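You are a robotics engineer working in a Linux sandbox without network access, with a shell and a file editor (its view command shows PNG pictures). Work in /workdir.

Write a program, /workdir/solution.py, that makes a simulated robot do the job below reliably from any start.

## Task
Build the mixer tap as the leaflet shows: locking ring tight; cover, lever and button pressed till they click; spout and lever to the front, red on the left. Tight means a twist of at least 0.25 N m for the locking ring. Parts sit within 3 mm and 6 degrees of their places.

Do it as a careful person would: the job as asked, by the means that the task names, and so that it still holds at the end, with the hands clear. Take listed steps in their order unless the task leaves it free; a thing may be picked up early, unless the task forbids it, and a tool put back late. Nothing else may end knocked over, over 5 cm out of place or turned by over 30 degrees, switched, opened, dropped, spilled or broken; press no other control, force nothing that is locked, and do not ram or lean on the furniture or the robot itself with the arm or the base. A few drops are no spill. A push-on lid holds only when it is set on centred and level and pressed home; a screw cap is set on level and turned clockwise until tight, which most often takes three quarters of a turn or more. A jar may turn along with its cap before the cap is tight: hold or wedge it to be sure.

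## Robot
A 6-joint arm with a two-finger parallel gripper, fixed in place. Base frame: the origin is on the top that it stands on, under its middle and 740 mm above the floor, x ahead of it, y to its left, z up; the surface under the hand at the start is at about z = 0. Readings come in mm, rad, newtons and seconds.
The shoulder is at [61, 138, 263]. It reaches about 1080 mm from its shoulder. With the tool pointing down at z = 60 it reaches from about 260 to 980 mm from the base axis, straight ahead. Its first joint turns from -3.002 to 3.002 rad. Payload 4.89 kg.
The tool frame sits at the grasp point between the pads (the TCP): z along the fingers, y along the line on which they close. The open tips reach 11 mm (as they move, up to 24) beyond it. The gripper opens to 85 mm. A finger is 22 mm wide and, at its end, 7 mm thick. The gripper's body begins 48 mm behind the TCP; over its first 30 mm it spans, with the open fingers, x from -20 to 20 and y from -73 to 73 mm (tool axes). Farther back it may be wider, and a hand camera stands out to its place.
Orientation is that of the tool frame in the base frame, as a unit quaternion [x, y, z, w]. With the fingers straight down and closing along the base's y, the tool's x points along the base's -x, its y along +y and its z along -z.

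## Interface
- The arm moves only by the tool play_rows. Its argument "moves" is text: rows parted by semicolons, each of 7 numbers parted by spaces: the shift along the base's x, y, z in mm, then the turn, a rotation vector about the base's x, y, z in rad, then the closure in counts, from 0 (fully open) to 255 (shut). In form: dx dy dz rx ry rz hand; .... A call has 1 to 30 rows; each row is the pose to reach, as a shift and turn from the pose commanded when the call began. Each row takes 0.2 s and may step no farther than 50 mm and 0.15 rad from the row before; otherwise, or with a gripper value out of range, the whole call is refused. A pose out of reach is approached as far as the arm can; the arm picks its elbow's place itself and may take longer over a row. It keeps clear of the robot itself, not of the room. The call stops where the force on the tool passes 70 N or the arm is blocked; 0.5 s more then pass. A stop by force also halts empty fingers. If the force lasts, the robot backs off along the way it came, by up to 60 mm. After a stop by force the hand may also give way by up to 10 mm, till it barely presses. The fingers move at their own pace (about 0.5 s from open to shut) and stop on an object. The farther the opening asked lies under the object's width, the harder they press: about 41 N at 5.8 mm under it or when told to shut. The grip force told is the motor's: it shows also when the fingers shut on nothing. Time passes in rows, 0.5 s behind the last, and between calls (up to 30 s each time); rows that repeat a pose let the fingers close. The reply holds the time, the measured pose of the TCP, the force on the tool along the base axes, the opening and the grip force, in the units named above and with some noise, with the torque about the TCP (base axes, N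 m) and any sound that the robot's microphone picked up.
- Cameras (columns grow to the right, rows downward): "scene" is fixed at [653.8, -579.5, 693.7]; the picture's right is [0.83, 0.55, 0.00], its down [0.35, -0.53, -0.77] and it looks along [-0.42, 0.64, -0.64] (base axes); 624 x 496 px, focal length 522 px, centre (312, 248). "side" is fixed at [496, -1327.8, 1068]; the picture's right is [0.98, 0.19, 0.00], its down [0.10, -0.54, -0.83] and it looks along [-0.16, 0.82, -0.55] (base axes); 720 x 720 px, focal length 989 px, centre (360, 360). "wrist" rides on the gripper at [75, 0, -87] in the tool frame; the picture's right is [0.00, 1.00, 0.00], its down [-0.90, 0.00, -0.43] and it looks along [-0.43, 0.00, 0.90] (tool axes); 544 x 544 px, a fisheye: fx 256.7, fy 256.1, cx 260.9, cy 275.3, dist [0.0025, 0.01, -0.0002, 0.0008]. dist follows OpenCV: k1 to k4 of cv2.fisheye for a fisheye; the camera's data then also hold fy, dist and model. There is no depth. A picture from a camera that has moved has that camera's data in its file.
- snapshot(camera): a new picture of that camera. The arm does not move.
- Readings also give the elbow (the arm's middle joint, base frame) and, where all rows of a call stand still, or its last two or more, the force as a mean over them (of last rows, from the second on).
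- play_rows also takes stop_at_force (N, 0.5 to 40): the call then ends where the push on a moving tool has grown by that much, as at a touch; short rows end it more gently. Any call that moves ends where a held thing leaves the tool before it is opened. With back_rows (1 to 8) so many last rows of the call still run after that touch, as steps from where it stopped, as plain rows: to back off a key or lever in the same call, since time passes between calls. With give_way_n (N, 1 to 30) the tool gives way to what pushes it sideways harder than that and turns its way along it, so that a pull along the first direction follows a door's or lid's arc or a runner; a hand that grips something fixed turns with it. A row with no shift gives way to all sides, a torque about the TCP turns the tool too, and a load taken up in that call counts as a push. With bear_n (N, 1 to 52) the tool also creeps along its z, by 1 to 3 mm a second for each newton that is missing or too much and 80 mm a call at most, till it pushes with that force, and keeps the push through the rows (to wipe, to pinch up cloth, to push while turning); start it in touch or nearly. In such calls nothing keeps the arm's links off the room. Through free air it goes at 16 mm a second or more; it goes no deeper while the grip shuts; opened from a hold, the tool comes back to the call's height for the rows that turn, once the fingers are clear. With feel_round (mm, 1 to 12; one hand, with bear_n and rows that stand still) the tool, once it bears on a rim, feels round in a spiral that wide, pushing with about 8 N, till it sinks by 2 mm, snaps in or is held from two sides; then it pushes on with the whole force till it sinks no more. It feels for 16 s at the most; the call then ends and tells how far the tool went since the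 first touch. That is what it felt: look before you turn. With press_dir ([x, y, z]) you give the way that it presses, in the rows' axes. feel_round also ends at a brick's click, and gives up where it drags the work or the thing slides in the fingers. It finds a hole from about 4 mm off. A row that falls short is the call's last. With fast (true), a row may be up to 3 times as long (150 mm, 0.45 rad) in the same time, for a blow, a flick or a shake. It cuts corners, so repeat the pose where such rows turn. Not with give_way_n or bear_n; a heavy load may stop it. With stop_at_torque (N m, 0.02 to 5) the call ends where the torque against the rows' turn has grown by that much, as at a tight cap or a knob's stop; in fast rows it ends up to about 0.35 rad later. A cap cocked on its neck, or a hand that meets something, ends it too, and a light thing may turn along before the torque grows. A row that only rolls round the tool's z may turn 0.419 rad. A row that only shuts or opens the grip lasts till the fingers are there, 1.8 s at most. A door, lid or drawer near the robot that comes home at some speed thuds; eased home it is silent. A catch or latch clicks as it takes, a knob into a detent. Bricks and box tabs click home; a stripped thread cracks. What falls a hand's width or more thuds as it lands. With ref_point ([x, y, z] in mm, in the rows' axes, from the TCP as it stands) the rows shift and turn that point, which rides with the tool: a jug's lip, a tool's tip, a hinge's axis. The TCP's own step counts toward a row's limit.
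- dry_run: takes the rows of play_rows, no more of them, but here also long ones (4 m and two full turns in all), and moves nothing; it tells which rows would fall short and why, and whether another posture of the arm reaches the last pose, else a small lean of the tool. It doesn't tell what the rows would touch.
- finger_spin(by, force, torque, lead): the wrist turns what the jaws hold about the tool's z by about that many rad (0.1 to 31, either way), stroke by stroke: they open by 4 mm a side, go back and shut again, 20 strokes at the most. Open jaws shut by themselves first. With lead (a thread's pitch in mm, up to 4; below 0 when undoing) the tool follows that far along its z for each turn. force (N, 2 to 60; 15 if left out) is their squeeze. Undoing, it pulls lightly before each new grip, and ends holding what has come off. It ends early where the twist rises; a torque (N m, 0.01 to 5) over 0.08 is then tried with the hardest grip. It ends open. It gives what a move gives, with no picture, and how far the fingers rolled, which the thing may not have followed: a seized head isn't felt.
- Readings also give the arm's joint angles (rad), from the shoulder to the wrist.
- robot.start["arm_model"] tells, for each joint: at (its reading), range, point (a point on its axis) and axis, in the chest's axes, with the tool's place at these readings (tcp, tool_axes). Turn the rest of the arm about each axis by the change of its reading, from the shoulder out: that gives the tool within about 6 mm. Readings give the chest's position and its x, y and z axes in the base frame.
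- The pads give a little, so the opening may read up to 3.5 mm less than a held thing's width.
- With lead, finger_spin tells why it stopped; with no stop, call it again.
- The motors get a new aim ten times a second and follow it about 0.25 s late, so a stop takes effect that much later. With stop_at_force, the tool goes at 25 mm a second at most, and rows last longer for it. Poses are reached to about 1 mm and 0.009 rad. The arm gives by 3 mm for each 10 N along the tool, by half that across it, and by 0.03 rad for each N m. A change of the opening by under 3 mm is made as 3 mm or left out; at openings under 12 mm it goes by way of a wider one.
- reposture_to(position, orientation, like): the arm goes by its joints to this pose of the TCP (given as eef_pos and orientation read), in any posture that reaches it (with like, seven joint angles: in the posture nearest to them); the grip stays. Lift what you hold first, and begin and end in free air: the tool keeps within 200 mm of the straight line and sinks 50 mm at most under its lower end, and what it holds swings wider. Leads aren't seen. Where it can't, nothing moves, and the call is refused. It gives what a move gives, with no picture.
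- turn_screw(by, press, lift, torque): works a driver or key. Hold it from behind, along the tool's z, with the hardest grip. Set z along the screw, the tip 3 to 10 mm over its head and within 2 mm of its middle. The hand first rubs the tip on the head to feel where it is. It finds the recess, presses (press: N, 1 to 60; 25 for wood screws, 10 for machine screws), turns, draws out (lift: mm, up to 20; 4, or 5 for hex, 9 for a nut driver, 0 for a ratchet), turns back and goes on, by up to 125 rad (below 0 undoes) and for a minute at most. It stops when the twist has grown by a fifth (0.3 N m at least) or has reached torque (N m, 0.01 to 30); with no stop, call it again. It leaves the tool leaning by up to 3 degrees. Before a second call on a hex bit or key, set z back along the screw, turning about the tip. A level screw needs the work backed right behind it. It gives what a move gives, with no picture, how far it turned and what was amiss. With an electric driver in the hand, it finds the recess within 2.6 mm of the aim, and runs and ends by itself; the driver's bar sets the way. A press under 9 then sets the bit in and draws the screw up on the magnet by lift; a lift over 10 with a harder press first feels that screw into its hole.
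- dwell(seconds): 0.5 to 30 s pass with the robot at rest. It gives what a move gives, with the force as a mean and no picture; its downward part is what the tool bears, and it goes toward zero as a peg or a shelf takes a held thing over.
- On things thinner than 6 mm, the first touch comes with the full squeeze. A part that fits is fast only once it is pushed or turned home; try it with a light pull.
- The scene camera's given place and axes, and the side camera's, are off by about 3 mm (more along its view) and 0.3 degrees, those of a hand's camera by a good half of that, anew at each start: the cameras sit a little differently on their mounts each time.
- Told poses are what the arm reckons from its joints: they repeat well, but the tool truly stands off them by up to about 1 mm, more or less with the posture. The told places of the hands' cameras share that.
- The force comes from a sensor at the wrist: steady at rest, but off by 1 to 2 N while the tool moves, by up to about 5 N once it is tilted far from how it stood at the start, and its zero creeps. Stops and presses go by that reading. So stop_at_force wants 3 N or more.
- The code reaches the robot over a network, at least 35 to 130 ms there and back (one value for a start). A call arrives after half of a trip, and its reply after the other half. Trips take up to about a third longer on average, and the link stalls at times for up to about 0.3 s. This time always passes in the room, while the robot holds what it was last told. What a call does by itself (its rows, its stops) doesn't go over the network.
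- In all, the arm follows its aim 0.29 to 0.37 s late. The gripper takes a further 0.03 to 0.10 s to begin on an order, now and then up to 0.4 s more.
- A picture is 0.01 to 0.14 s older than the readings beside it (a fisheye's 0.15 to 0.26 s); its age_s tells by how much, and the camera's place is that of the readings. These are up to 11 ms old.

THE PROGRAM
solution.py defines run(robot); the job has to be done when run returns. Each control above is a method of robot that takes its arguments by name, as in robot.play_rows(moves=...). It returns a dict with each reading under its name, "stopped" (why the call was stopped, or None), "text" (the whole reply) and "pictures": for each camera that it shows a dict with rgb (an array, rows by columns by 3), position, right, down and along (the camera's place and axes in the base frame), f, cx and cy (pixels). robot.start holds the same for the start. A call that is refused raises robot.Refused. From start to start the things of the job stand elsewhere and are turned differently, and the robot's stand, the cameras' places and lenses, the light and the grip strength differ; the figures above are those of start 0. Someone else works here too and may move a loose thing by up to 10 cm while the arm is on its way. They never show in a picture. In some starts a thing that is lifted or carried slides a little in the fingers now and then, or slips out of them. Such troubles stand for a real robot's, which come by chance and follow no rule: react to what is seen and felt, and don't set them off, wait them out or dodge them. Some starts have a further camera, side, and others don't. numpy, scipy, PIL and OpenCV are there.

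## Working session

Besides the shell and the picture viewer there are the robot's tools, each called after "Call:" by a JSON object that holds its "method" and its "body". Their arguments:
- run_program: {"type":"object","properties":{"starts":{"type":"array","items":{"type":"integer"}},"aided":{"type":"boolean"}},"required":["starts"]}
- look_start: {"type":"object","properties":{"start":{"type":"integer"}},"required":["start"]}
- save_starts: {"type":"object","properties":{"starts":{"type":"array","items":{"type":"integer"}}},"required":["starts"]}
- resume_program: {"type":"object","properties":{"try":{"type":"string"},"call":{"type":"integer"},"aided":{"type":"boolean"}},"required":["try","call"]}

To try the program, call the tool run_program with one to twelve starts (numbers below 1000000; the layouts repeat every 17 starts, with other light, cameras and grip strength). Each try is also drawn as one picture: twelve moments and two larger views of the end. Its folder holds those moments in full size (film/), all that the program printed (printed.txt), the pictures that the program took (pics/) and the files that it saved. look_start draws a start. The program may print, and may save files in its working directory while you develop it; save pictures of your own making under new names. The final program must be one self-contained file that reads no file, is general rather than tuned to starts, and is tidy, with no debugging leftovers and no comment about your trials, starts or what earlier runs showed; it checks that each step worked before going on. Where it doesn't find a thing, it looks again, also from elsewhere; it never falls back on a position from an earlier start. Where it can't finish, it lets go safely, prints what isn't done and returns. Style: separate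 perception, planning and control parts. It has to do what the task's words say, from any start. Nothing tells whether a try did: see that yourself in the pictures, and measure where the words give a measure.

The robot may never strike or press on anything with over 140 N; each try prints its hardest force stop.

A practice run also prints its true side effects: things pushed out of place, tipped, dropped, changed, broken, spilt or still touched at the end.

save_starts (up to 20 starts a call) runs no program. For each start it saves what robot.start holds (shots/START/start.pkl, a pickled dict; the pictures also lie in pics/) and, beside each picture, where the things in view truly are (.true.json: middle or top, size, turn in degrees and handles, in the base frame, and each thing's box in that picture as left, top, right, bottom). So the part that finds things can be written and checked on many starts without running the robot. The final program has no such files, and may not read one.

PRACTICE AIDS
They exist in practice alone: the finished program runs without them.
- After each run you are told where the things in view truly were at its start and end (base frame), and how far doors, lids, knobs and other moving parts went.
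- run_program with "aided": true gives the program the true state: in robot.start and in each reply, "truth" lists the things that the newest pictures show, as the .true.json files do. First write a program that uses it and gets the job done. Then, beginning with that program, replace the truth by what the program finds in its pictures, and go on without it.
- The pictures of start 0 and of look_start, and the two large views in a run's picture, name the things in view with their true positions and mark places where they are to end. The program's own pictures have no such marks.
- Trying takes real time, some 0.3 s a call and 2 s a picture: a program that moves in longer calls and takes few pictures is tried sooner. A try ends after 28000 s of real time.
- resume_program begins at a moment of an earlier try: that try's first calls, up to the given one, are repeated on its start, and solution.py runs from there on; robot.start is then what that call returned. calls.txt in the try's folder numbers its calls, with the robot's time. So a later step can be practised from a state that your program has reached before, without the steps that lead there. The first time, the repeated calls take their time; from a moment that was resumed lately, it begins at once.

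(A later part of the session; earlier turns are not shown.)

```bash
cd /workdir && cat src/g_job.py
```

```text
# ------------------------------------------------------------------ control: the job

LOOKOUT_HEIGHT = 350.0
PEG_TOP = 40.0
BOARD_PLACES = [(50, -290, 0), (50, 290, 0)]
OTHER_PLACES = [(60, 0, 0), (170, -150, 0), (170, 150, 0), (40, -430, 0), (40, 430, 0)]
SEARCH_LOOKS = [(250, SEEN), (190, FAINT)]  # the height, and the least score that is followed up
CLOSE_LOOKS = [  # turns and setbacks to choose from; then the scores that settle it, against and for
    ((0, -1, 1, -2, 2), (75, 115), 0, 1),
    ((0.8, -0.8, 0), (5, 145), 0.12, SURE),
    ((-1.5, 1.5, 0), (145, 5), 0.25, 0.48),
    ((2.2, -2.2, 1.4, -0.7), (40, 110), 0.35, 0.35)]
HOME = 2.5          # a part that stops within this height of its place is home
TIGHT = 0.45        # N m
THREAD_LEAD = 1.5
TRIES = 12          # for each step


class Job:
    def __init__(self, robot):
        self.arm = Arm(robot)
        self.mount = np.eye(4)  # the correction of the hand camera's place
        self.body = None        # the tap body's pose
        self.fixtures = STAND
        self.loose = {}         # by name, the latest sighting of each part that lies about
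        self.built = []
        self.load = None        # the held part's sighting, in the tool's frame
        self.source = None      # its sighting where it was picked up
        self.lost_at = []       # where to look first for a part that has got away

    # ---- getting about

    def obstacles(self, without=None):
        things = [(seen.shape, seen.pose) for name, seen in self.loose.items() if name != without]
        if self.body is not None:
            things += [(BODY, self.body)] + [(step.shape, self.seat_of(step)) for step in self.built]
        return np.vstack([self.fixtures] + [columns(*thing) for thing in things])

    def airspace(self):
        """The obstacles for a journey: a loose part may have been moved to anywhere."""
        tallest = max([PEG_TOP] + [BOARD_TOP + step.shape.height for step in STEPS if step not in self.built])
        return np.vstack([self.obstacles(), everywhere(tallest)])

    def seat_of(self, step):
        return self.body @ pose_of(UP * step.seat)

    def stack_height(self):
        return max([BODY.height] + [step.seat + step.shape.height for step in self.built])

    def hand_and_load(self):
        points = hand_points(self.arm.width)
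        return np.vstack([points, apply(self.load.pose, load_points(self.load.shape))]) if self.load else points

    def way_to(self, goal):
        return route(self.arm.pose, goal, self.hand_and_load(), self.airspace())

    def go(self, goal):
        """Travels to the goal; where there is little room, the last way down is felt."""
        arm, way = self.arm, self.way_to(goal)
        tight = way[-2][2, 3] > goal[2, 3] + 1 and clearance(swept(goal, self.hand_and_load()), self.obstacles()) < 6
        arrived = arm.follow(way[:-1] if tight else way, 25.0 if self.load else 36.0)
        if not arrived or tight and not arm.lower(goal[2, 3], 5, 4.0):
            raise Setback("the arm was stopped on its way")

    def back_out(self, step=8.0):
        """Straight up till the hand and its load are clear of everything."""
        return self.arm.rise(safe_height(self.arm.pose, self.hand_and_load(), self.airspace()), step)

    def view(self):
        return View(self.arm.picture(), self.mount)

    def view_from(self, poses):
        """A picture from the first of these poses that is in reach, if any is."""
        obstacles = np.vstack([self.obstacles(), everywhere(PEG_TOP)])
        for pose in poses:
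            pose = at_height(pose, max(pose[2, 3], safe_height(pose, hand_points(85), obstacles)))
            if abs(split_tool(pose)[0]) < ROLL_LIMIT and self.arm.reaches(self.way_to(pose)):
                self.go(pose)
                return self.view()
        return None

    # ---- finding the tap body

    def lookouts(self):
        """Pictures of the whole worktop, from more and more places."""
        self.arm.rise(LOOKOUT_HEIGHT, 36.0)
        yield self.view()
        yield View(self.arm.picture("scene"))
        for bearing in (0.0, 0.7, -0.7, 1.3):
            place = np.append(FIRST_AXIS, LOOKOUT_HEIGHT) + 520 * unit(bearing)
            view = self.view_from([tool_pose(place, neutral_yaw(place))])
            if view:
                yield view

    def find_body(self):
        for view in self.lookouts():
            guess = candidates(view, BODY, pose_of((450, 100, 0)), 650)[0]
            if match(view, BODY, guess[None])[0] > 0.25 and self.measure_body(guess[:3, 3]):
                self.fixtures = np.vstack([STAND, leaflet_columns(self.body)])
                return
            self.arm.rise(LOOKOUT_HEIGHT, 36.0)
        raise Setback("the tap body is not to be seen")

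    def measure_body(self, place):
        """Looks at the body from several sides, which also tells how the hand camera sits."""
        self.body = None
        above = self.view_from(viewpoints(place, 300, setbacks=(40, 90)))
        seen = above and sighting([above], BODY, candidates(above, BODY, pose_of(place), 110)[0], STANDING)
        if not seen or seen.score < SEEN:
            return False
        self.body = seen.pose
        views = [self.view_from(viewpoints(seen.pose[:3, 3], height, [angle], [0]))
                 for angle, height in ((0.8, 220), (1.6, 150), (0, 150), (-1.6, 150))]
        views = [view for view in views if view]
        if len(views) < 3:
            return False
        pose, mount = fit(views, BODY.edges, seen.pose, STANDING, mount_slack=MOUNT,
                          reaches=(7, 5, 3, 2, 1.5, 1.5), lowest_row=FINGER_ROW)
        log('body', pose[:3, 3].round(1), '%.1f' % (heading(pose) / DEG), mount[:3, 3].round(1), [round(float(match(view, BODY, pose[None])[0]), 2) for view in views])  # DBG
        if min(match(view, BODY, pose[None])[0] for view in views) < SEEN:
            return False
        self.body, self.mount = pose, mount
        return True

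    def track_body(self, view):
        """Takes the body's place from its plate in this picture; tells how far it has moved."""
        seen = sighting([view], PLATE, self.body, STANDING)
        if seen.score < 0.55:
            guess = candidates(view, PLATE, self.body, 115, np.arange(-24, 25, 4) * DEG)[0]
            seen = clearest([seen, sighting([view], PLATE, guess, STANDING)])
        log('   plate %.2f' % seen.score, delta(self.body, self.body, seen.pose, PLATE))  # DBG
        moved = np.linalg.norm((seen.pose - self.body)[:2, 3])
        if seen.score < (0.15 if moved < 2.5 else 0.25):  # the hand's load may hide much of the plate
            raise Setback("the tap's plate is not to be seen")
        self.body = seen.pose
        return moved

    # ---- finding the parts

    def has_room(self, seen):
        """Whether a part can be where it seems to be, or something else stands there."""
        others = [Sighting(COVER, self.body, 1.0), *self.loose.values()]
        return clearance(seen.middle[None] * [1, 1, 0], self.fixtures) > 10 and not any(map(seen.overlaps, others))

    def survey(self):
        """Notes the parts that stand on the two boards."""
        found = []
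        for place in apply(self.body, BOARD_PLACES):
            view = self.view_from(viewpoints(place, 250))
            for step in STEPS if view else []:
                if step in self.built: continue  # DBG
                found += sightings(view, step.shape, place, 200, step.shape.rests[:1])
            record('survey', view, shape='slip ring', place=place)  # DBG
        self.loose = tell_apart([one for one in found if one.score > SEEN and self.has_room(one)])
        log('survey', {s: (o.middle.round().astype(int).tolist(), round(o.score, 2)) for s, o in self.loose.items()})  # DBG

    def leads(self, shape):
        """Sightings that may be the part: the last one, then those near by, then those from all over the worktop."""
        tried = [self.loose[shape.name]] if shape.name in self.loose else []
        yield from tried
        self.loose.pop(shape.name, None)
        near, self.lost_at = [one.middle for one in tried] + self.lost_at, []
        far = apply(self.body, BOARD_PLACES + OTHER_PLACES)
        for (height, least), place in [*product(SEARCH_LOOKS, near), *product(SEARCH_LOOKS, far)]:
            view = self.view_from(viewpoints(place, height))
            found = [rocked([view], one) for one in any_way(view, shape, place, 200)] if view else []
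            found = [one for one in found if one.score > least and self.has_room(one)]
            if view: record('survey', view, shape=shape.name, place=place)  # DBG
            log('   search', shape.name, np.round(place), [(o.middle.round().astype(int).tolist(), round(tilt_of(o.pose) / DEG), round(o.score, 2)) for o in sorted(found, key=lambda o: -o.score)[:3]])  # DBG
            for _ in range(3):
                found = [one for one in found if not any(map(one.repeats, tried))]
                if found:
                    tried.append(clearest(found))
                    yield tried[-1]

    def examine(self, shape, lead):
        """Looks closely at a lead; if the part is there, notes it and gives the pictures that show it."""
        views = []
        target = apply(lead.pose, (30, 0, shape.height)) if shape.bar_tip else lead.middle
        for turns, setbacks, too_low, enough in CLOSE_LOOKS:
            view = self.view_from(viewpoints(target, target[2] + (90 if shape.bar_tip else 70), turns, setbacks))
            views += [view] if view else []
            if view: record('spot', view, shape=shape.name, pose=lead.pose)  # DBG
            if view and len(views) > 1:
                seen = pinned_down(views, shape, lead)
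                log('   spot', shape.name, '%.2f' % seen.score, seen.middle.round(1), 'tilt %.1f' % (tilt_of(seen.pose) / DEG), [round(float(match(v, seen.shape, seen.pose[None])[0]), 2) for v in views], delta(np.eye(4), lead.pose, seen.pose, shape))  # DBG
                if seen.score > enough:
                    self.loose[shape.name] = seen
                    return [view for view in views if match(view, seen.shape, seen.pose[None])[0] > 0.35]
                if seen.score < too_low:
                    break
        return []

    def inspect(self, shape):
        """Finds a loose part, wherever it has got to; gives close pictures of it."""
        self.arm.asked = 85
        for lead in self.leads(shape):
            views = self.examine(shape, lead)
            if views:
                return views
        raise GiveUp(f"the {shape.name} is nowhere to be seen")

    def find_lug(self, views):
        """Looks round the cartridge till its lug shows; the new pictures are added to the views."""
        seen = self.loose[CARTRIDGE.name]
        for angle in (0.0, 2.1, -2.1, 1.0, -1.0, 2.7):
            view = self.view_from(viewpoints(seen.middle, seen.middle[2] + 45, [angle], [0, 30]))
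            if view:
                views.append(view)
                seen = sighting(views, CARTRIDGE, seen.pose)
                pose = with_lug_in_front(views, seen.pose)
                if pose is not None:
                    self.loose[CARTRIDGE.name] = replace(seen, pose=pose)
                    return
        raise Setback("the cartridge's lug is not to be seen")

    # ---- taking a part

    def choose_grip(self, step, failed):
        pose = self.loose[step.shape.name].pose
        for grip in grasps(step, pose, self.body, self.obstacles(without=step.shape.name), failed):
            tool = pose @ grip
            at_tap = over_tap(step, np.linalg.inv(grip), self.body, step.release)
            if self.arm.reaches(self.way_to(tool), route(tool, at_tap, hand_points(step.width), self.airspace())):
                log('   grip yaw %.0f lean %.0f room %.1f' % (heading(grip) / DEG, np.arccos(min(1, -grip[2, 2])) / DEG, clearance(apply(tool, hand_points(step.opening)), self.obstacles(step.shape.name))))  # DBG
                return grip
        raise Setback(f"the {step.shape.name} is out of reach")

    def approach(self, step, failed):
        """Brings the hand over the standing part and makes sure that it is still there; gives the grip."""
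        shape, before = step.shape, None
        for _ in range(6):
            views = self.inspect(shape)
            if self.loose[shape.name].fallen:
                self.stand_up(step, failed)
                continue
            if shape is CARTRIDGE:
                self.find_lug(views)
            seen, grip = self.loose[shape.name], self.choose_grip(step, failed)
            self.go(shifted(seen.pose @ grip, UP * (shape.height - step.tips + 42)))
            views.append(self.view())
            now = sighting(views, shape, seen.pose)
            log('   above %.2f last %.2f' % (now.score, match(views[-1], shape, now.pose[None])[0]), now.middle.round(1), 'tilt %.1f' % (tilt_of(now.pose) / DEG), delta(np.eye(4), seen.pose, now.pose, shape))  # DBG
            record('above', views[-1], shape=shape.name, pose=now.pose)  # DBG
            glare = before is not None and before.distance(seen) < 2
            if match(views[-1], shape, now.pose[None])[0] > SEEN or glare:
                self.loose[shape.name] = settled(views, now)
                log('   settled %.2f' % self.loose[shape.name].score, delta(np.eye(4), now.pose, self.loose[shape.name].pose, shape))  # DBG
                return grip
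            before = seen
        raise Setback(f"the {shape.name} does not stay standing")

    def close_on(self, shape, tool, width, tolerance, failed):
        """Shuts the fingers on a loose part and takes it as the load."""
        arm = self.arm
        held = np.linalg.inv(arm.measured) @ self.loose[shape.name].pose
        held[1, 3] += (np.linalg.inv(tool) @ arm.measured)[1, 3]
        arm.set_opening(max(width - 10, 0))
        if abs(arm.width - width) > tolerance:
            failed.append(tool)
            raise Setback(f"the fingers did not close on the {shape.name}")
        self.source = self.loose.pop(shape.name)
        self.load = replace(self.source, pose=held)

    def take(self, step, failed):
        """Picks the part up; grasps that go wrong are noted in failed, so that others are tried next."""
        arm, shape = self.arm, step.shape
        grip = self.approach(step, failed)
        tool = self.loose[shape.name].pose @ grip
        arm.asked = step.opening
        arm.follow([shifted(tool, UP * (shape.height - step.tips + 12))], 15.0)
        if not arm.lower(tool[2, 3] - min(1.5, step.tips - 1.5), 4, 3.0) or arm.push > 3:
            failed.append(tool)
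            raise Setback(f"the fingers met something beside the {shape.name}")
        arm.send([tool] * 2)
        self.close_on(shape, tool, step.width, 3, failed)
        held = self.load.pose
        arm.follow([levelled(shape, arm.pose @ held) @ np.linalg.inv(held)], 4.0)
        self.check_load(step)
        if not self.back_out():
            raise Setback(f"the {shape.name} was not lifted")

    def choose_righting(self, step, failed):
        name, points = step.shape.name, hand_points(step.waist[2])
        seen = self.loose[name]
        board = min(apply(self.body, BOARD_PLACES), key=lambda place: np.linalg.norm(place - seen.middle))
        view = self.view_from(viewpoints(board, 250))
        places = bare_places(view, board, step.shape.radius + 12) if view else []
        for tool, put in rightings(step, seen.pose, places, self.obstacles(without=name), failed)[:100]:
            if self.arm.reaches(self.way_to(tool), route(tool, put, points, self.airspace())):
                return tool, put
        raise Setback(f"the fallen {name} is out of reach")

    def stand_up(self, step, failed):
        """Turns a fallen part towards upright and sets it down on a bare part of a board."""
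        arm, shape, width = self.arm, step.shape, step.waist[2]
        tool, put = self.choose_righting(step, failed)
        log('   stand up: pick lean %.0f put lean %.0f' % (180 - tilt_of(tool) / DEG, 180 - tilt_of(put) / DEG), 'tilt %.0f -> %.0f' % (tilt_of(self.loose[shape.name].pose) / DEG, tilt_of(put @ np.linalg.inv(tool) @ self.loose[shape.name].pose) / DEG), (np.linalg.inv(tool) @ self.loose[shape.name].pose @ (step.waist[0], 0, step.waist[1], 1)).round(1))  # DBG
        arm.asked = step.wide_opening
        self.go(shifted(tool, UP * (shape.radius + 35)))
        if not arm.lower(tool[2, 3] - 1, 4, 3.0) and arm.z > tool[2, 3] + 3:
            failed.append(tool)
            raise Setback(f"the fingers met something beside the {shape.name}")
        arm.send([at_height(tool, max(tool[2, 3], arm.z + 2))] * 2)
        self.close_on(shape, tool, width, 6, failed)
        self.go(shifted(put, UP * 25))
        arm.lower(put[2, 3] - 10, 3, 2.0)
        arm.set_opening(step.wide_opening)
        arm.follow([arm.pose @ pose_of(-UP * (shape.radius + 30))], 5.0)
        self.lost_at, self.load = [self.load.shape.middle(put @ self.load.pose)], None
        self.back_out()

    def check_load(self, step):
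        if abs(self.arm.width - step.width) > 4:
            raise Setback(f"the {step.shape.name} has slipped out")

    def let_go(self):
        """Puts a held part back where it came from, and lifts the open hand clear."""
        arm = self.arm
        if self.load and arm.holds():
            tool = self.source.pose @ np.linalg.inv(self.load.pose)
            self.back_out()
            arm.follow(self.way_to(shifted(tool, UP * PEG_TOP)), 25.0)
            if not arm.lower(tool[2, 3] - 8, 5, 2.5) and arm.z > tool[2, 3] + 12:
                arm.bear(9, feel_round=5)
            self.loose[self.load.shape.name] = self.source
        elif self.load:
            self.lost_at = [(self.source.pose[:3, 3] + arm.pose[:3, 3]) / 2, arm.pose[:3, 3], self.source.pose[:3, 3]]
        self.load = None
        arm.set_opening(min(arm.width + 12, 85))
        self.back_out(15.0)

    # ---- putting it on the tap

    def line_up(self, step, slid_across):
        """Brings the held part over the tap, by pictures of both; gives the tool's pose at the release."""
        for _ in range(4):
            self.go(over_tap(step, self.load.pose, self.body, self.stack_height() + 18))
            self.check_load(step)
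            view, held = self.view(), self.load.pose
            moved = self.track_body(view)
            slide = np.cross(held[:3, 2], (0, 1, 0)) if slid_across else -held[:3, 2]
            self.load = in_hand(view, step.shape, self.arm.measured, held, step.pads, slide)
            if self.load.score < 0.3:
                self.load.pose = held
                raise Setback(f"the {step.shape.name} has turned in the fingers")
            if moved < 10 and np.linalg.norm(turn_between(held, self.load.pose)) < 12 * DEG:
                break
        return over_tap(step, self.load.pose, self.body, step.release)

    def feed(self, step, goal):
        """Lowers the held part towards the goal, feeling for the way in; tells how far short it stays."""
        arm = self.arm
        arm.follow([shifted(goal, UP * (step.entry - step.release + 22))], 12.0)
        arm.follow([shifted(goal, UP * (step.entry - step.release + 6))], 8.0)
        log('   aim off', (arm.measured - goal)[:2, 3].round(2), 'goal z %.1f' % goal[2, 3])  # DBG
        free = arm.lower(goal[2, 3] - (0 if step.shape is SLIP_RING else 6), 6, 2.5)
        log('   lowered gap %.1f' % (arm.z - goal[2, 3]))  # DBG
        for reach, near_enough in ((3, max(HOME, step.release - step.seat)), (5, step.engaged)):
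            self.check_load(step)
            if not free and not arm.clicked and arm.z > goal[2, 3] + near_enough:
                arm.bear(12, feel_round=reach)
                log('   felt gap %.1f' % (arm.z - goal[2, 3]))  # DBG
        self.check_load(step)
        return 0.0 if arm.clicked else arm.z - goal[2, 3]

    def put_on(self, step):
        """Sets the held part on the tap and lets go of it there."""
        slid_across = False
        for _ in range(3):
            gap = self.feed(step, self.line_up(step, slid_across))
            if gap < step.engaged:
                self.arm.set_opening(step.opening)
                self.load = None
                return
            # Where the part stands on the rim, its height is known, so the next picture tells the rest.
            miss = gap - (step.entry - step.release)
            slid_across = abs(miss) < 8
            if slid_across:
                self.load.pose = self.load.pose @ pose_of(-UP * miss)
            self.back_out()
        raise Setback(f"the {step.shape.name} does not go on")

    # ---- making it fast

    def touch_top(self, step):
        """Sets the fingertips on the part's top; tells how far above its place that is."""
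        arm = self.arm
        height = step.seat + step.shape.height + tip_reach(step.spread)
        over = tool_pose((*self.body[:2, 3], height + 14), heading(arm.pose))
        arm.rise(over[2, 3])
        arm.asked = step.spread
        arm.settle(over)
        arm.set_opening(step.spread)
        arm.lower(height - 6, 5, 2.0)
        log('   top gap %.1f' % (arm.z - height))  # DBG
        return arm.z - height

    def is_fast(self, step):
        """Tries the part with a light pull."""
        arm, grip = self.arm, self.seat_of(step) @ grip_on(step, 0, 0)
        self.back_out()
        arm.set_opening(step.opening)
        self.go(grip)
        arm.set_opening(step.width - 10)
        fast = not arm.send(in_steps(grip, [shifted(grip, UP * 5)], 0.4), stop_at_force=4) and "pop" not in arm.heard
        arm.adopt_measured()
        arm.set_opening(step.opening)
        log('   fast', fast)  # DBG
        return fast

    def press(self, step):
        """Presses the part home with the fingertips, unless it has clicked already."""
        arm = self.arm
        if step.clicks and arm.clicked:
            return
        gap = self.touch_top(step)
        if step.clicks:
            for force in (32, 45):
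                if not arm.clicked and gap < 2 * HOME:
                    arm.bear(force, rows=12)
            log('   pressed, clicks', int(arm.clicked))  # DBG
            home = arm.clicked or gap < HOME and self.is_fast(step)
        else:
            if gap > HOME:
                arm.bear(12)
                gap = self.touch_top(step)
            home = gap < HOME
        if not home:
            self.loose[step.shape.name] = Sighting(step.shape, shifted(self.seat_of(step), UP * gap), 1.0)
            raise Setback(f"the {step.shape.name} is not home")

    def tighten(self, step):
        """Starts the locking ring on its thread and screws it down till it is tight."""
        arm = self.arm
        for _ in range(3):
            grip = self.body @ pose_of(UP * step.release) @ grip_on(step, 0, 0)
            arm.set_opening(step.opening)
            arm.settle(grip)
            arm.set_opening(step.width - 10)
            arm.bear(6, spin=1.5, stop_at_torque=0.4)
            arm.set_opening(step.opening)
            arm.settle(grip)
            rolled, tight = 0.0, False
            while not tight and rolled < 40:
                angle, tight = arm.spin(25, TIGHT, THREAD_LEAD)
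                rolled += max(angle, 5)
            arm.set_opening(step.opening)
            log('   rolled %.1f' % rolled, tight)  # DBG
            if self.touch_top(step) < HOME and tight:
                return
            self.look_at_tap(step.entry + step.shape.height + 45)
            if tight:
                arm.set_opening(step.opening)
                arm.settle(grip)
                arm.spin(-rolled - 3, 2 * TIGHT, -THREAD_LEAD)
        raise GiveUp("the locking ring does not get tight")

    # ---- looking the tap over

    def look_at_tap(self, height, yaw=0.0):
        self.back_out(15.0)
        self.arm.asked = 85
        self.go(self.body @ tool_pose((0, 0, height), yaw))
        view = self.view()
        self.track_body(view)
        record('seated', view, shape=self.built[-1].shape.name if self.built else 'tap body', body=self.body)  # DBG
        return view

    def side_views(self, height):
        """Pictures of the tap from two sides, where the lever doesn't hide the spout."""
        yaws = [yaw * DEG for yaw in (90, -90, 45, -45)]
        yaws = [yaw for yaw in yaws if abs(split_tool(self.body @ tool_pose((0, 0, 0), yaw))[0]) < ROLL_LIMIT]
        return [self.look_at_tap(height, yaw) for yaw in yaws[:2]]

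    def fell_home(self, step):
        """Looks for a part that has slipped out over the tap; tells whether it has fallen into its place."""
        if not any(np.linalg.norm((place - self.body[:3, 3])[:2]) < 70 for place in self.lost_at):
            return False
        views = self.side_views(max(step.entry, self.stack_height()) + step.shape.height + 45)
        seen = on_tap(views, step.shape, self.seat_of(step), self.stack_height() + 4)
        log('   on tap %.2f' % seen.score, delta(self.body, self.seat_of(step), seen.pose, step.shape))  # DBG
        if seen.score < SEEN:
            return False
        self.lost_at = []
        if sits_right(step, np.linalg.inv(self.body) @ seen.pose):
            return True
        self.loose[step.shape.name] = seen
        return False

    def swings(self):
        """How far the spout and the button are turned from their places; None for what can't be seen."""
        views, swings = self.side_views(self.stack_height() + 60), {}
        for step, finder in ((SPOUT_STEP, spout_on), (BUTTON_STEP, button_on)):
            seen = clearest(finder(view, self.seat_of(step)) for view in views)
            swings[step] = wrap(heading(seen.pose) - heading(self.body)) if seen.score > SEEN else None
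            log('   swing', step.shape.name, '%.2f %.1f' % (seen.score, wrap(heading(seen.pose) - heading(self.body)) / DEG))  # DBG
        return swings

    def turn_back(self, step, swing):
        """Turns a part that sits on the tap back by this angle."""
        arm, (handle, opening) = self.arm, HANDLES[step]
        way = [self.seat_of(step) @ upright((0, 0, 0), angle) @ handle for angle in np.linspace(swing, 0, 12)]
        arm.asked = opening + 22
        self.go(way[0] @ pose_of(-UP * 110))
        if arm.follow(way[:1], 8.0):
            arm.set_opening(opening)
            arm.follow(way, 3.0)
        arm.set_opening(opening + 22)
        arm.follow([arm.pose @ pose_of(-UP * 110)], 15.0)

    def straighten(self):
        """Makes sure that the spout points to the front and that red is on the left."""
        for _ in range(4):
            askew = {step: swing for step, swing in self.swings().items() if swing is None or abs(swing) > 3 * DEG}
            if not askew:
                return
            for step, swing in askew.items():
                if swing is not None:
                    self.turn_back(step, swing)
        raise GiveUp(f"the {' and the '.join(step.shape.name for step in askew)} may sit askew")

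    # ---- a whole step

    def carry_out(self, step):
        failed = []
        for _ in range(TRIES):
            try:
                log('STEP', step.shape.name)  # DBG
                self.arm.clicked = False
                if not self.fell_home(step):
                    self.take(step, failed)
                    self.put_on(step)
                if step.shape is LOCKING_RING:
                    self.tighten(step)
                elif step.shape is not SLIP_RING:  # the spout's height tells whether that is home
                    self.press(step)
                self.built.append(step)
                self.back_out(15.0)
                return
            except Setback as setback:
                print(f"Trying again: {setback}.")
                log(f"Trying again: {setback}.")  # DBG
                self.let_go()
        raise GiveUp(f"the {step.shape.name} could not be fitted")


def run(robot):
    job = Job(robot)
    try:
        job.find_body()
        job.survey()
        for step in STEPS:
            job.carry_out(step)
        job.straighten()
        print("The tap is built.")
    except (Setback, GiveUp, robot.Refused) as trouble:
        job.let_go()
        missing = [step.shape.name for step in STEPS if step not in job.built]
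        print(f"Stopped: {trouble}. Not done: {', '.join(missing) or 'the last check'}.")
    finally:  # DBG
        import pickle; pickle.dump(RECORD, open('log.pkl', 'wb')); open('log.txt', 'w').write('\n'.join(LOG) + '\n')  # DBG
    job.arm.rise(min(280, ceiling(job.arm.pose[:3, 3])))
```

```bash
cd /workdir && cat src/c_see.py src/c_see2.py
```

```text
# ------------------------------------------------------------------ perception: pictures

def ramp(value, low, high):
    return np.clip((value - low) / (high - low), 0, 1)


def balanced(rgb):
    """The picture scaled so that the worktop, the commonest light grey in it, reads 1."""
    image = rgb.astype(np.float32)
    pixels = image[::3, ::3].reshape(-1, 3)
    value = pixels.max(axis=1)
    grey = pixels[(value > 0.6 * np.percentile(value, 90)) & (np.ptp(pixels, axis=1) < 0.2 * value)]
    return image / (np.median(grey, axis=0) if len(grey) > 200 else 160.0).astype(np.float32)


def colour_maps(image):
    red, green, blue = np.moveaxis(image, 2, 0)
    value = image.max(axis=2) + 0.05
    grey = ramp(np.ptp(image, axis=2) / value, 0.36, 0.16)
    maps = {
        "grey": grey,
        "white": grey * ramp(value, 0.65, 0.95),
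        "dark": grey * ramp(value, 0.95, 0.8),
        "brass": np.maximum(ramp((2 * green - red - blue) / value, 0.06, 0.16), 0.8 * ramp(value, 1.3, 1.45)),
        "blue": ramp((blue - red) / value, 0.03, 0.15),
        "red": ramp(np.minimum(red - green, red + blue - 2 * green) / value, 0.06, 0.2),
        "gleam": ramp(cv2.dilate(value, np.ones((25, 25))), 1.15, 1.4),
    }
    maps["painted"] = np.maximum(maps["red"], maps["blue"])
    return maps


def edge_map(image):
    """Per pixel, the direction of the edge there as a doubled angle; its length tells how clear it is."""
    dx, dy = (cv2.Sobel(image, cv2.CV_32F, *order) / 8 for order in ((1, 0), (0, 1)))
    xx, yy, xy = (cv2.GaussianBlur((a * b).sum(axis=2), (0, 0), 0.6) for a, b in ((dx, dx), (dy, dy), (dx, dy)))
    faint = 0.015 + 0.045 * image.max(axis=2)
    return np.dstack([yy - xx, -2 * xy]) / (xx + yy + faint ** 2)[..., None]


def sample(image, pixels, how=cv2.INTER_LINEAR):
    """The image's values at a table of (column, row) places."""
    pixels = np.asarray(pixels, np.float32)
    return np.concatenate([cv2.remap(image, pixels[k:k + 30000], None, how) for k in range(0, len(pixels), 30000)])


class View:
    """A picture with its camera; mount is the correction of the camera's told place."""

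    def __init__(self, picture, mount=np.eye(4)):
        axes = np.array([picture["right"], picture["down"], picture["along"]], float).T
        self.told = pose_of(picture["position"], Rotation.from_matrix(axes).as_matrix())
        self.pose = self.told @ mount
        self.raw = picture  # DBG
        self.focal = np.array([picture["f"], picture.get("fy", picture["f"])], np.float32)
        self.centre = np.array([picture["cx"], picture["cy"]], np.float32)
        self.fisheye = [float(k) for k in picture["dist"]] if picture.get("model") == "fisheye" else None
        self.image = cv2.GaussianBlur(balanced(np.asarray(picture["rgb"])), (0, 0), 0.6)
        self.colours = colour_maps(self.image)
        self.edges = edge_map(self.image)

    def project(self, points, camera=None):
        camera = (self.pose if camera is None else camera).astype(points.dtype)
        local = (points - camera[:3, 3]) @ camera[:3, :3]
        if self.fisheye is None:
            scale = 1 / np.maximum(local[..., 2], 1)
        else:
            off_axis = np.hypot(local[..., 0], local[..., 1]) + 1e-6
            angle = np.arctan2(off_axis, local[..., 2])
            scale = angle * np.polyval(np.array(self.fisheye[::-1] + [1], points.dtype), angle * angle) / off_axis
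        return local[..., :2] * scale[..., None] * self.focal + self.centre

    def facing(self, poses, features):
        """Places and tangents of a shape's features for each of a stack of poses, and whether they show."""
        poses, features = np.asarray(poses, np.float32), features.astype(np.float32)
        axes = poses[:, :3, :3].transpose(0, 2, 1)
        points, tangents = features[:, :3] @ axes + poses[:, None, :3, 3], features[:, 3:6] @ axes
        sight = self.pose[:3, 3].astype(np.float32) - points
        round_ = np.flatnonzero(features[:, 9])
        across = np.cross(tangents[:, round_], sight[:, round_])
        points[:, round_] += across * (features[round_, 9] / np.linalg.norm(across, axis=2))[..., None]
        return points, tangents, np.einsum("...i,...i", sight, features[:, 6:9] @ axes) >= 0

    def trace(self, points, tangents):
        """Where edge points lie in the picture, and which way the edge runs there."""
        pixels = self.project(points)
        along = self.project(points + tangents / 2) - pixels
        return pixels, along / (np.hypot(along[..., 0], along[..., 1])[..., None] + 1e-9)

    def colour_at(self, name, poses, patch):
        """For each pose, how much of the patch has this colour; a patch that doesn't show counts as all."""
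        points, _, shows = self.facing(poses, patch)
        return ((sample(self.colours[name], self.project(points)) * shows).sum(axis=1) + 1e-6) / (shows.sum(axis=1) + 1e-6)

    def pixel_size(self, place):
        return np.linalg.norm(place - self.pose[:3, 3]) / self.focal[0]


# ------------------------------------------------------------------ perception: finding shapes

def edge_match(view, poses, edges):
    points, tangents, shows = view.facing(poses, edges)
    pixels, along = view.trace(points, tangents)
    seen, x, y = sample(view.edges, pixels), along[..., 0], along[..., 1]
    agreement = (seen[..., 0] * (x * x - y * y) + seen[..., 1] * 2 * x * y) * shows
    return np.maximum(agreement.sum(axis=1) / (shows.sum(axis=1) + 1e-6), 0)


def colour_match(view, poses, colours):
    match = np.ones(len(poses))
    for name, patch in colours:
        match *= 0.1 + 0.9 * view.colour_at(name, poses, patch)
    return match ** (1 / max(len(colours), 1))


def rim_match(view, shape, poses):
    return edge_match(view, poses, shape.rims) * colour_match(view, poses, shape.colours)


def match(view, shape, poses):
    """From 0 to 1, how well the picture shows the shape at each pose."""
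    score = rim_match(view, shape, poses)
    if shape.keyed:
        score = np.sqrt(score * edge_match(view, poses, shape.marks) * colour_match(view, poses, shape.mark_colours))
    return score


def spun(shape, pose, turns):
    """The pose turned by each angle about the vertical through the shape's middle."""
    return np.array([nudge(np.r_[0, 0, 0, UP * angle], shape.middle(pose)) @ pose for angle in turns])


def best_turn(view, shape, pose):
    poses = spun(shape, pose, np.arange(0, 360, 2) * DEG)
    return poses[match(view, shape, poses).argmax()]


def candidates(view, shape, guess, span, turns=(0.0,), count=12):
    """The likeliest poses that lie as the guess does, within span of it; best first."""
    step = 2 * view.pixel_size(shape.middle(guess))
    offsets = np.arange(-span, span + step, step)
    shifts = np.stack(np.meshgrid(offsets, offsets, [0.0]), axis=-1).reshape(-1, 3)
    poses, scores = np.tile(guess, (len(shifts), 1, 1)), np.zeros(len(shifts))
    for turned in spun(shape, guess, turns):
        trials = np.tile(turned.astype(np.float32), (len(shifts), 1, 1))
        trials[:, :3, 3] += shifts
        showing = shape.rims[view.facing([turned], shape.rims)[2][0]]
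        rough = edge_match(view, trials, showing[::len(showing) // 14 + 1])
        likely = np.argsort(-rough)[:len(rough) // 25 + 50]
        score = rim_match(view, shape, trials[likely])
        better = likely[score > scores[likely]]
        poses[better], scores[likely] = trials[better], np.maximum(score, scores[likely])
    peaks = np.flatnonzero(scores == maximum_filter(scores.reshape(len(offsets), -1), 5).ravel())
    poses = poses[peaks[np.argsort(-scores[peaks])[:count]]]
    if shape.keyed:
        poses = np.array([best_turn(view, shape, pose) for pose in poses])
    return poses[np.argsort(-match(view, shape, poses))]


# ------------------------------------------------------------------ perception: exact poses

FINGER_ROW = 320
FAINT, SEEN, SURE, CLEAR = 0.27, 0.4, 0.55, 0.65
LYING = np.array([3, 3, 1.5, 0.02, 0.02, 0.1])
STANDING = np.array([3, 3, 1e-3, 1e-5, 1e-5, 0.03])
HELD = np.array([0.15, 0.3, 0.15, 0.003, 0.003, 0.015])
SLID = np.array([0.15, 0.3, 0.5, 0.003, 0.02, 0.015])
SWINGING = np.array([0.2, 0.2, 0.5, 0.003, 0.01, 0.03])
SEATED = np.array([0.5, 0.5, 1, 0.01, 0.01, 0.1])
MOUNT = np.array([2, 2, 2, 0.005, 0.005, 0.005])


def nearest_edges(view, pose, edges, reach):
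    """For each feature: its place on the thing, the picture's edge within reach pixels, its normal and clarity."""
    points, tangents, shows = (values[0] for values in view.facing([pose], edges))
    pixels, along = view.trace(points.astype(float), tangents)
    normal = along[:, ::-1] * [1, -1]
    offsets = np.arange(-reach - 1, reach + 1.01, 0.25)
    across = pixels[:, None] + offsets[:, None] * normal[:, None]
    profile = sum(sample(view.image, across + k * along[:, None], cv2.INTER_CUBIC) for k in (-1, 0, 1)) / 3
    slope, offsets = np.linalg.norm(profile[:, 4:] - profile[:, :-4], axis=2), offsets[3:-3]
    before, here, after = slope[:, :-2], slope[:, 1:-1], slope[:, 2:]
    merit = np.sqrt(here) * (here >= before) * (here > after) * np.exp(-0.5 * (offsets / reach) ** 2)
    best = (np.arange(len(edges)), merit.argmax(axis=1))
    peak = 0.125 * (before - after)[best] / np.minimum((before - 2 * here + after)[best], -1e-9)
    weight = ramp(here[best], 0.02, 0.08) * (merit[best] > 0) * shows
    pixels = pixels + (offsets[best[1]] + np.clip(peak, -0.25, 0.25))[:, None] * normal
    return apply(np.linalg.inv(pose), points), pixels, normal, weight


def fit(views, edges, pose, slack, pivot=None, mount_slack=None, reaches=(3, 2, 1.5, 1.5), lowest_row=np.inf):
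    """Moves the pose till the edges lie on those of the pictures; gives the pose and the camera's mount.

    slack is how far it may be off, along and about the axes of the pivot (a pose in the thing's
    frame). With mount_slack, the hand camera's mount is fitted too.
    """
    pivot = pose_of(UP * edges[0, 2]) if pivot is None else pivot
    back = np.linalg.inv(pivot)
    slack = np.concatenate([slack, [] if mount_slack is None else mount_slack])
    change = np.zeros(len(slack))
    mount = np.linalg.inv(views[0].told) @ views[0].pose

    def state(values):
        return pose @ pivot @ nudge(values) @ back, mount if mount_slack is None else mount @ nudge(values[6:])

    def misses(values, found):
        thing, camera = state(values)
        return np.concatenate([((view.project(apply(thing, points), view.told @ camera) - pixels) * normal).sum(axis=1)
                               for view, (points, pixels, normal, _) in zip(views, found)])

    for reach in reaches:
        thing, camera = state(change)
        for view in views:
            view.pose = view.told @ camera
        found = [nearest_edges(view, thing, edges, reach) for view in views]
        clarity = np.concatenate([weight * (pixels[:, 1] < lowest_row) for _, pixels, _, weight in found])
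        for _ in range(4):
            miss = misses(change, found)
            slopes = np.stack([misses(change + step, found) - miss for step in np.diag(slack) * 1e-3], axis=1) * 1e3
            weighted = slopes.T * clarity / (miss ** 2 + (reach / 3) ** 2)
            change -= slack * np.linalg.solve(weighted @ slopes + np.eye(len(slack)), weighted @ miss + change / slack)
    return state(change)


@dataclass
class Sighting:
    shape: Shape
    pose: np.ndarray
    score: float

    @property
    def middle(self):
        return self.shape.middle(self.pose)

    @property
    def fallen(self):
        return tilt_of(self.pose) > 40 * DEG

    def distance(self, other):
        return np.linalg.norm((self.middle - other.middle)[:2])

    def overlaps(self, other):
        first, second = (apply(one.pose, UP * one.shape.height / 2)[:2] for one in (self, other))
        return np.linalg.norm(first - second) < self.shape.radius + other.shape.radius - 10

    def repeats(self, other):
        return self.shape is other.shape and self.distance(other) < 15


def clearest(found):
    return max(found, key=lambda one: one.score)


def sighting(views, shape, pose, slack=LYING):
    """The shape fitted near the pose; its score is what most of the views bear out."""
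    pivot = pose_of(shape.focus) if shape.focus else None
    pose, _ = fit(views, shape.edges, pose, slack, pivot, lowest_row=FINGER_ROW if shape is PLATE else np.inf)
    return Sighting(shape, pose, median_low(float(match(view, shape, pose[None])[0]) for view in views))


def sightings(view, shape, centre, span, rests, grounds=GROUNDS[:1]):
    """The likeliest places of a loose part round the centre, if it lies in one of these ways."""
    found = []
    for ground, rest in product(grounds, rests):
        guess = shifted(rest, (centre - shape.middle(rest)) * [1, 1, 0] + UP * ground)
        extent = np.linalg.norm(apply(guess, shape.rims[:, :3]) - shape.middle(guess), axis=1).max()
        swept = extent * np.sin(tilt_of(rest)) / view.pixel_size(shape.middle(guess))
        turns = np.linspace(0, 2 * np.pi, int(np.clip(2 * swept, 1, 144 if shape.focus else 8)), endpoint=False)
        found += [sighting([view], shape, pose) for pose in candidates(view, shape, guess, span, turns)[:3]]
    return [one for one in found if one.score > FAINT]


def any_way(view, shape, centre, span, grounds=GROUNDS[:1]):
    """The likeliest places of a loose part round the centre, whether it stands or has fallen over."""
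    return [one for look in (shape, *shape.fallen) for one in sightings(view, look, centre, span, look.rests, grounds)]


def agreed(views, guesses):
    """The guess that the views bear out best."""
    return clearest(sighting(views, one.shape, one.pose) for one in guesses)


def rocked(views, seen):
    """The sighting tipped for as long as the views bear that out better: a part may lie on an edge."""
    for _ in range(3):
        tips = [nudge(np.r_[0, 0, 0, 0.2 * unit(angle)], seen.middle) for angle in np.arange(6) * np.pi / 3]
        better = agreed(views, [replace(seen, pose=tip @ seen.pose) for tip in tips])
        if better.score < seen.score + 0.03:
            break
        seen = better
    return seen


def pinned_down(views, shape, last):
    """A loose part in close views: as it was last seen, or else lying in any way near by."""
    guesses = [sighting([view], last.shape, candidates(view, last.shape, last.pose, 8)[0]) for view in views]
    seen = agreed(views, guesses)
    if seen.score > CLEAR and not seen.fallen:
        return seen
    guesses += [one for view in views[-2:] for one in any_way(view, shape, last.middle, 25, GROUNDS)]
    return rocked(views, agreed(views, guesses))


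def on_tap(views, shape, seat, highest):
    """The best sighting of a part on the tap's axis, between its seat and this height."""
    poses = [candidates(views[0], shape, at_height(seat, z), 10, count=2)[0] for z in np.arange(seat[2, 3], highest, 4)]
    return agreed(views, [sighting(views[:1], shape, pose) for pose in poses])


def tell_apart(found):
    """One sighting for each part, by name, no two at one place; the clearest are served first."""
    chosen = {}
    for one in sorted(found, key=lambda one: -one.score):
        if one.shape.name not in chosen and not any(one.overlaps(other) for other in chosen.values()):
            chosen[one.shape.name] = one
    return chosen


def bare_places(view, centre, radius):
    """The places on a board, round its centre, where the picture shows least within this radius."""
    places = centre + np.array(list(product(range(-75, 76, 25), range(-75, 76, 25), [BOARD_TOP])))
    disc = np.vstack([arc(size, 0, 40)[:, :3] for size in np.linspace(1, radius, 12)])
    edges = np.linalg.norm(sample(view.edges, view.project(places[:, None] + disc)), axis=2)
    return places[np.argsort((edges ** 3).mean(axis=1))[:8]]


def with_lug_in_front(views, pose):
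    """The cartridge's pose turned by quarters so that x points to its red lug; None if that isn't seen."""
    poses = spun(CARTRIDGE, pose, np.arange(4) * np.pi / 2)
    red = sum(view.colour_at("red", poses, LUG) for view in views)
    return poses[red.argmax()] if red.max() > 0.2 + 2 * np.sort(red)[-2] else None


def twisted(view, shape, pose):
    """The pose turned about its own axis, if its marks show clearly better that way."""
    poses = pose @ np.array([upright((0, 0, 0), angle) for angle in np.arange(-180, 180) * DEG])
    scores = edge_match(view, poses, shape.marks) * colour_match(view, poses, shape.mark_colours)
    return poses[scores.argmax()] if scores.max() > 0.15 + 1.3 * scores[177:184].max() else pose


def in_hand(view, shape, tool, held, pads, slide):
    """A held part's sighting in the tool's frame, given where it was in the hand before.

    One picture doesn't tell how far off the part is. So it is taken to have either shifted a little
    across the line of sight, or else slid in the given direction and tipped about the pads' middle.
    """
    record('hand', view, shape=shape.name, tool=tool, held=held, pads=pads)  # DBG

    def showing(features):
        return features[view.facing([tool @ held], features)[2][0]] * (np.arange(10) < 6)

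    edges = showing((shape.in_hand or shape).edges)
    colours = [(name, showing(patch)) for name, patch in shape.in_hand.colours] if shape.in_hand else []

    def score(poses):
        return edge_match(view, poses, edges) * colour_match(view, poses, colours)

    def best(changes, slack):
        guesses = np.array([nudge(change, pads) @ held for change in changes])
        sizes = np.linalg.norm(np.array(changes) / [10, 10, 10, 0.3, 0.3, 0.3], axis=1)
        guess = guesses[(score(tool @ guesses) - 0.05 * sizes).argmax()]
        if can_twist:
            guess = np.linalg.inv(tool) @ twisted(view, shape, tool @ guess)
        pose, _ = fit([view], edges, tool @ guess, slack, np.linalg.inv(guess) @ pose_of(pads), reaches=(1.5, 1.5))
        return Sighting(shape, np.linalg.inv(tool) @ pose, float(score(pose[None])[0]))

    closing = np.array([0.0, 1.0, 0.0])
    across = np.cross(closing, shape.middle(held) - (np.linalg.inv(tool) @ view.pose)[:3, 3])
    across /= np.linalg.norm(across)
    can_twist = bool(shape.mark_colours)
    twists = [held[:3, 2] * angle * DEG for angle in (range(-4, 5) if can_twist else [0])]
    kept = best([np.r_[across * shift + closing * side, twist] for shift in np.arange(-2, 2.1, 0.4)
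                 for side in np.arange(-1.2, 1.3, 0.4) for twist in twists], HELD)
    slid = best([np.r_[slide * shift + closing * side, closing * pitch] for shift in np.arange(-9, 14, 0.5)
                 for side in (-0.6, 0, 0.6) for pitch in np.arange(-21, 22, 1.5) * DEG], SLID)
    log('   hand', shape.name, 'kept %.2f' % kept.score, delta(np.eye(4), held, kept.pose, shape, 0), 'slid %.2f' % slid.score, delta(np.eye(4), held, slid.pose, shape, 0))  # DBG
    return slid if slid.score > kept.score + 0.06 else kept


LOG = []  # DBG
def log(*items):  # DBG
    LOG.append(' '.join(str(item) for item in items))  # DBG
RECORD = []  # DBG
TRUTH = {}  # DBG
def record(kind, view, **data):  # DBG
    pic = dict(view.raw); pic['rgb'] = cv2.imencode('.png', np.asarray(pic['rgb']))[1].tobytes()  # DBG
    RECORD.append(dict(tag=kind, pic=pic, mount=np.linalg.inv(view.told) @ view.pose, truth=dict(TRUTH), **data))  # DBG
def delta(frame, a, b, shape, top=1):  # DBG
    return '[%.1f %.1f %.1f | %.1f %.1f %.1f]' % (*((shape.middle(b) - shape.middle(a) if top else (b - a)[:3, 3]) @ frame[:3, :3]), *(turn_between(a, b) @ frame[:3, :3] / DEG))  # DBG


def settled(views, seen):
    """A standing part's sighting set into one of its ways to rest, if the pictures can't tell it from that."""
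    for ground, rest in product(GROUNDS, seen.shape.rests):
        pose = upright(UP * ground, heading(seen.pose)) @ rest
        off = seen.middle - seen.shape.middle(pose)
        if abs(off[2]) < 3.9 and np.linalg.norm(turn_between(pose, seen.pose)) < 4 * DEG:
            return sighting(views, seen.shape, shifted(pose, off * [1, 1, 0]), STANDING)
    return seen


def spout_on(view, seat):
    """The sighting of the spout on the tap, however it is swung."""
    poses = spun(SPOUT, seat, np.arange(-120, 121) * DEG)
    pose = poses[edge_match(view, poses, SPOUT.marks).argmax()]
    pose, _ = fit([view], SPOUT.marks, pose, SWINGING, pivot=np.eye(4))
    return Sighting(SPOUT, pose, float(edge_match(view, pose[None], SPOUT.marks)[0]))


def button_on(view, seat):
    """The sighting of the button on the tap, however it is twisted."""
    return sighting([view], BUTTON, candidates(view, BUTTON, seat, 2, count=2)[0], SEATED)
```

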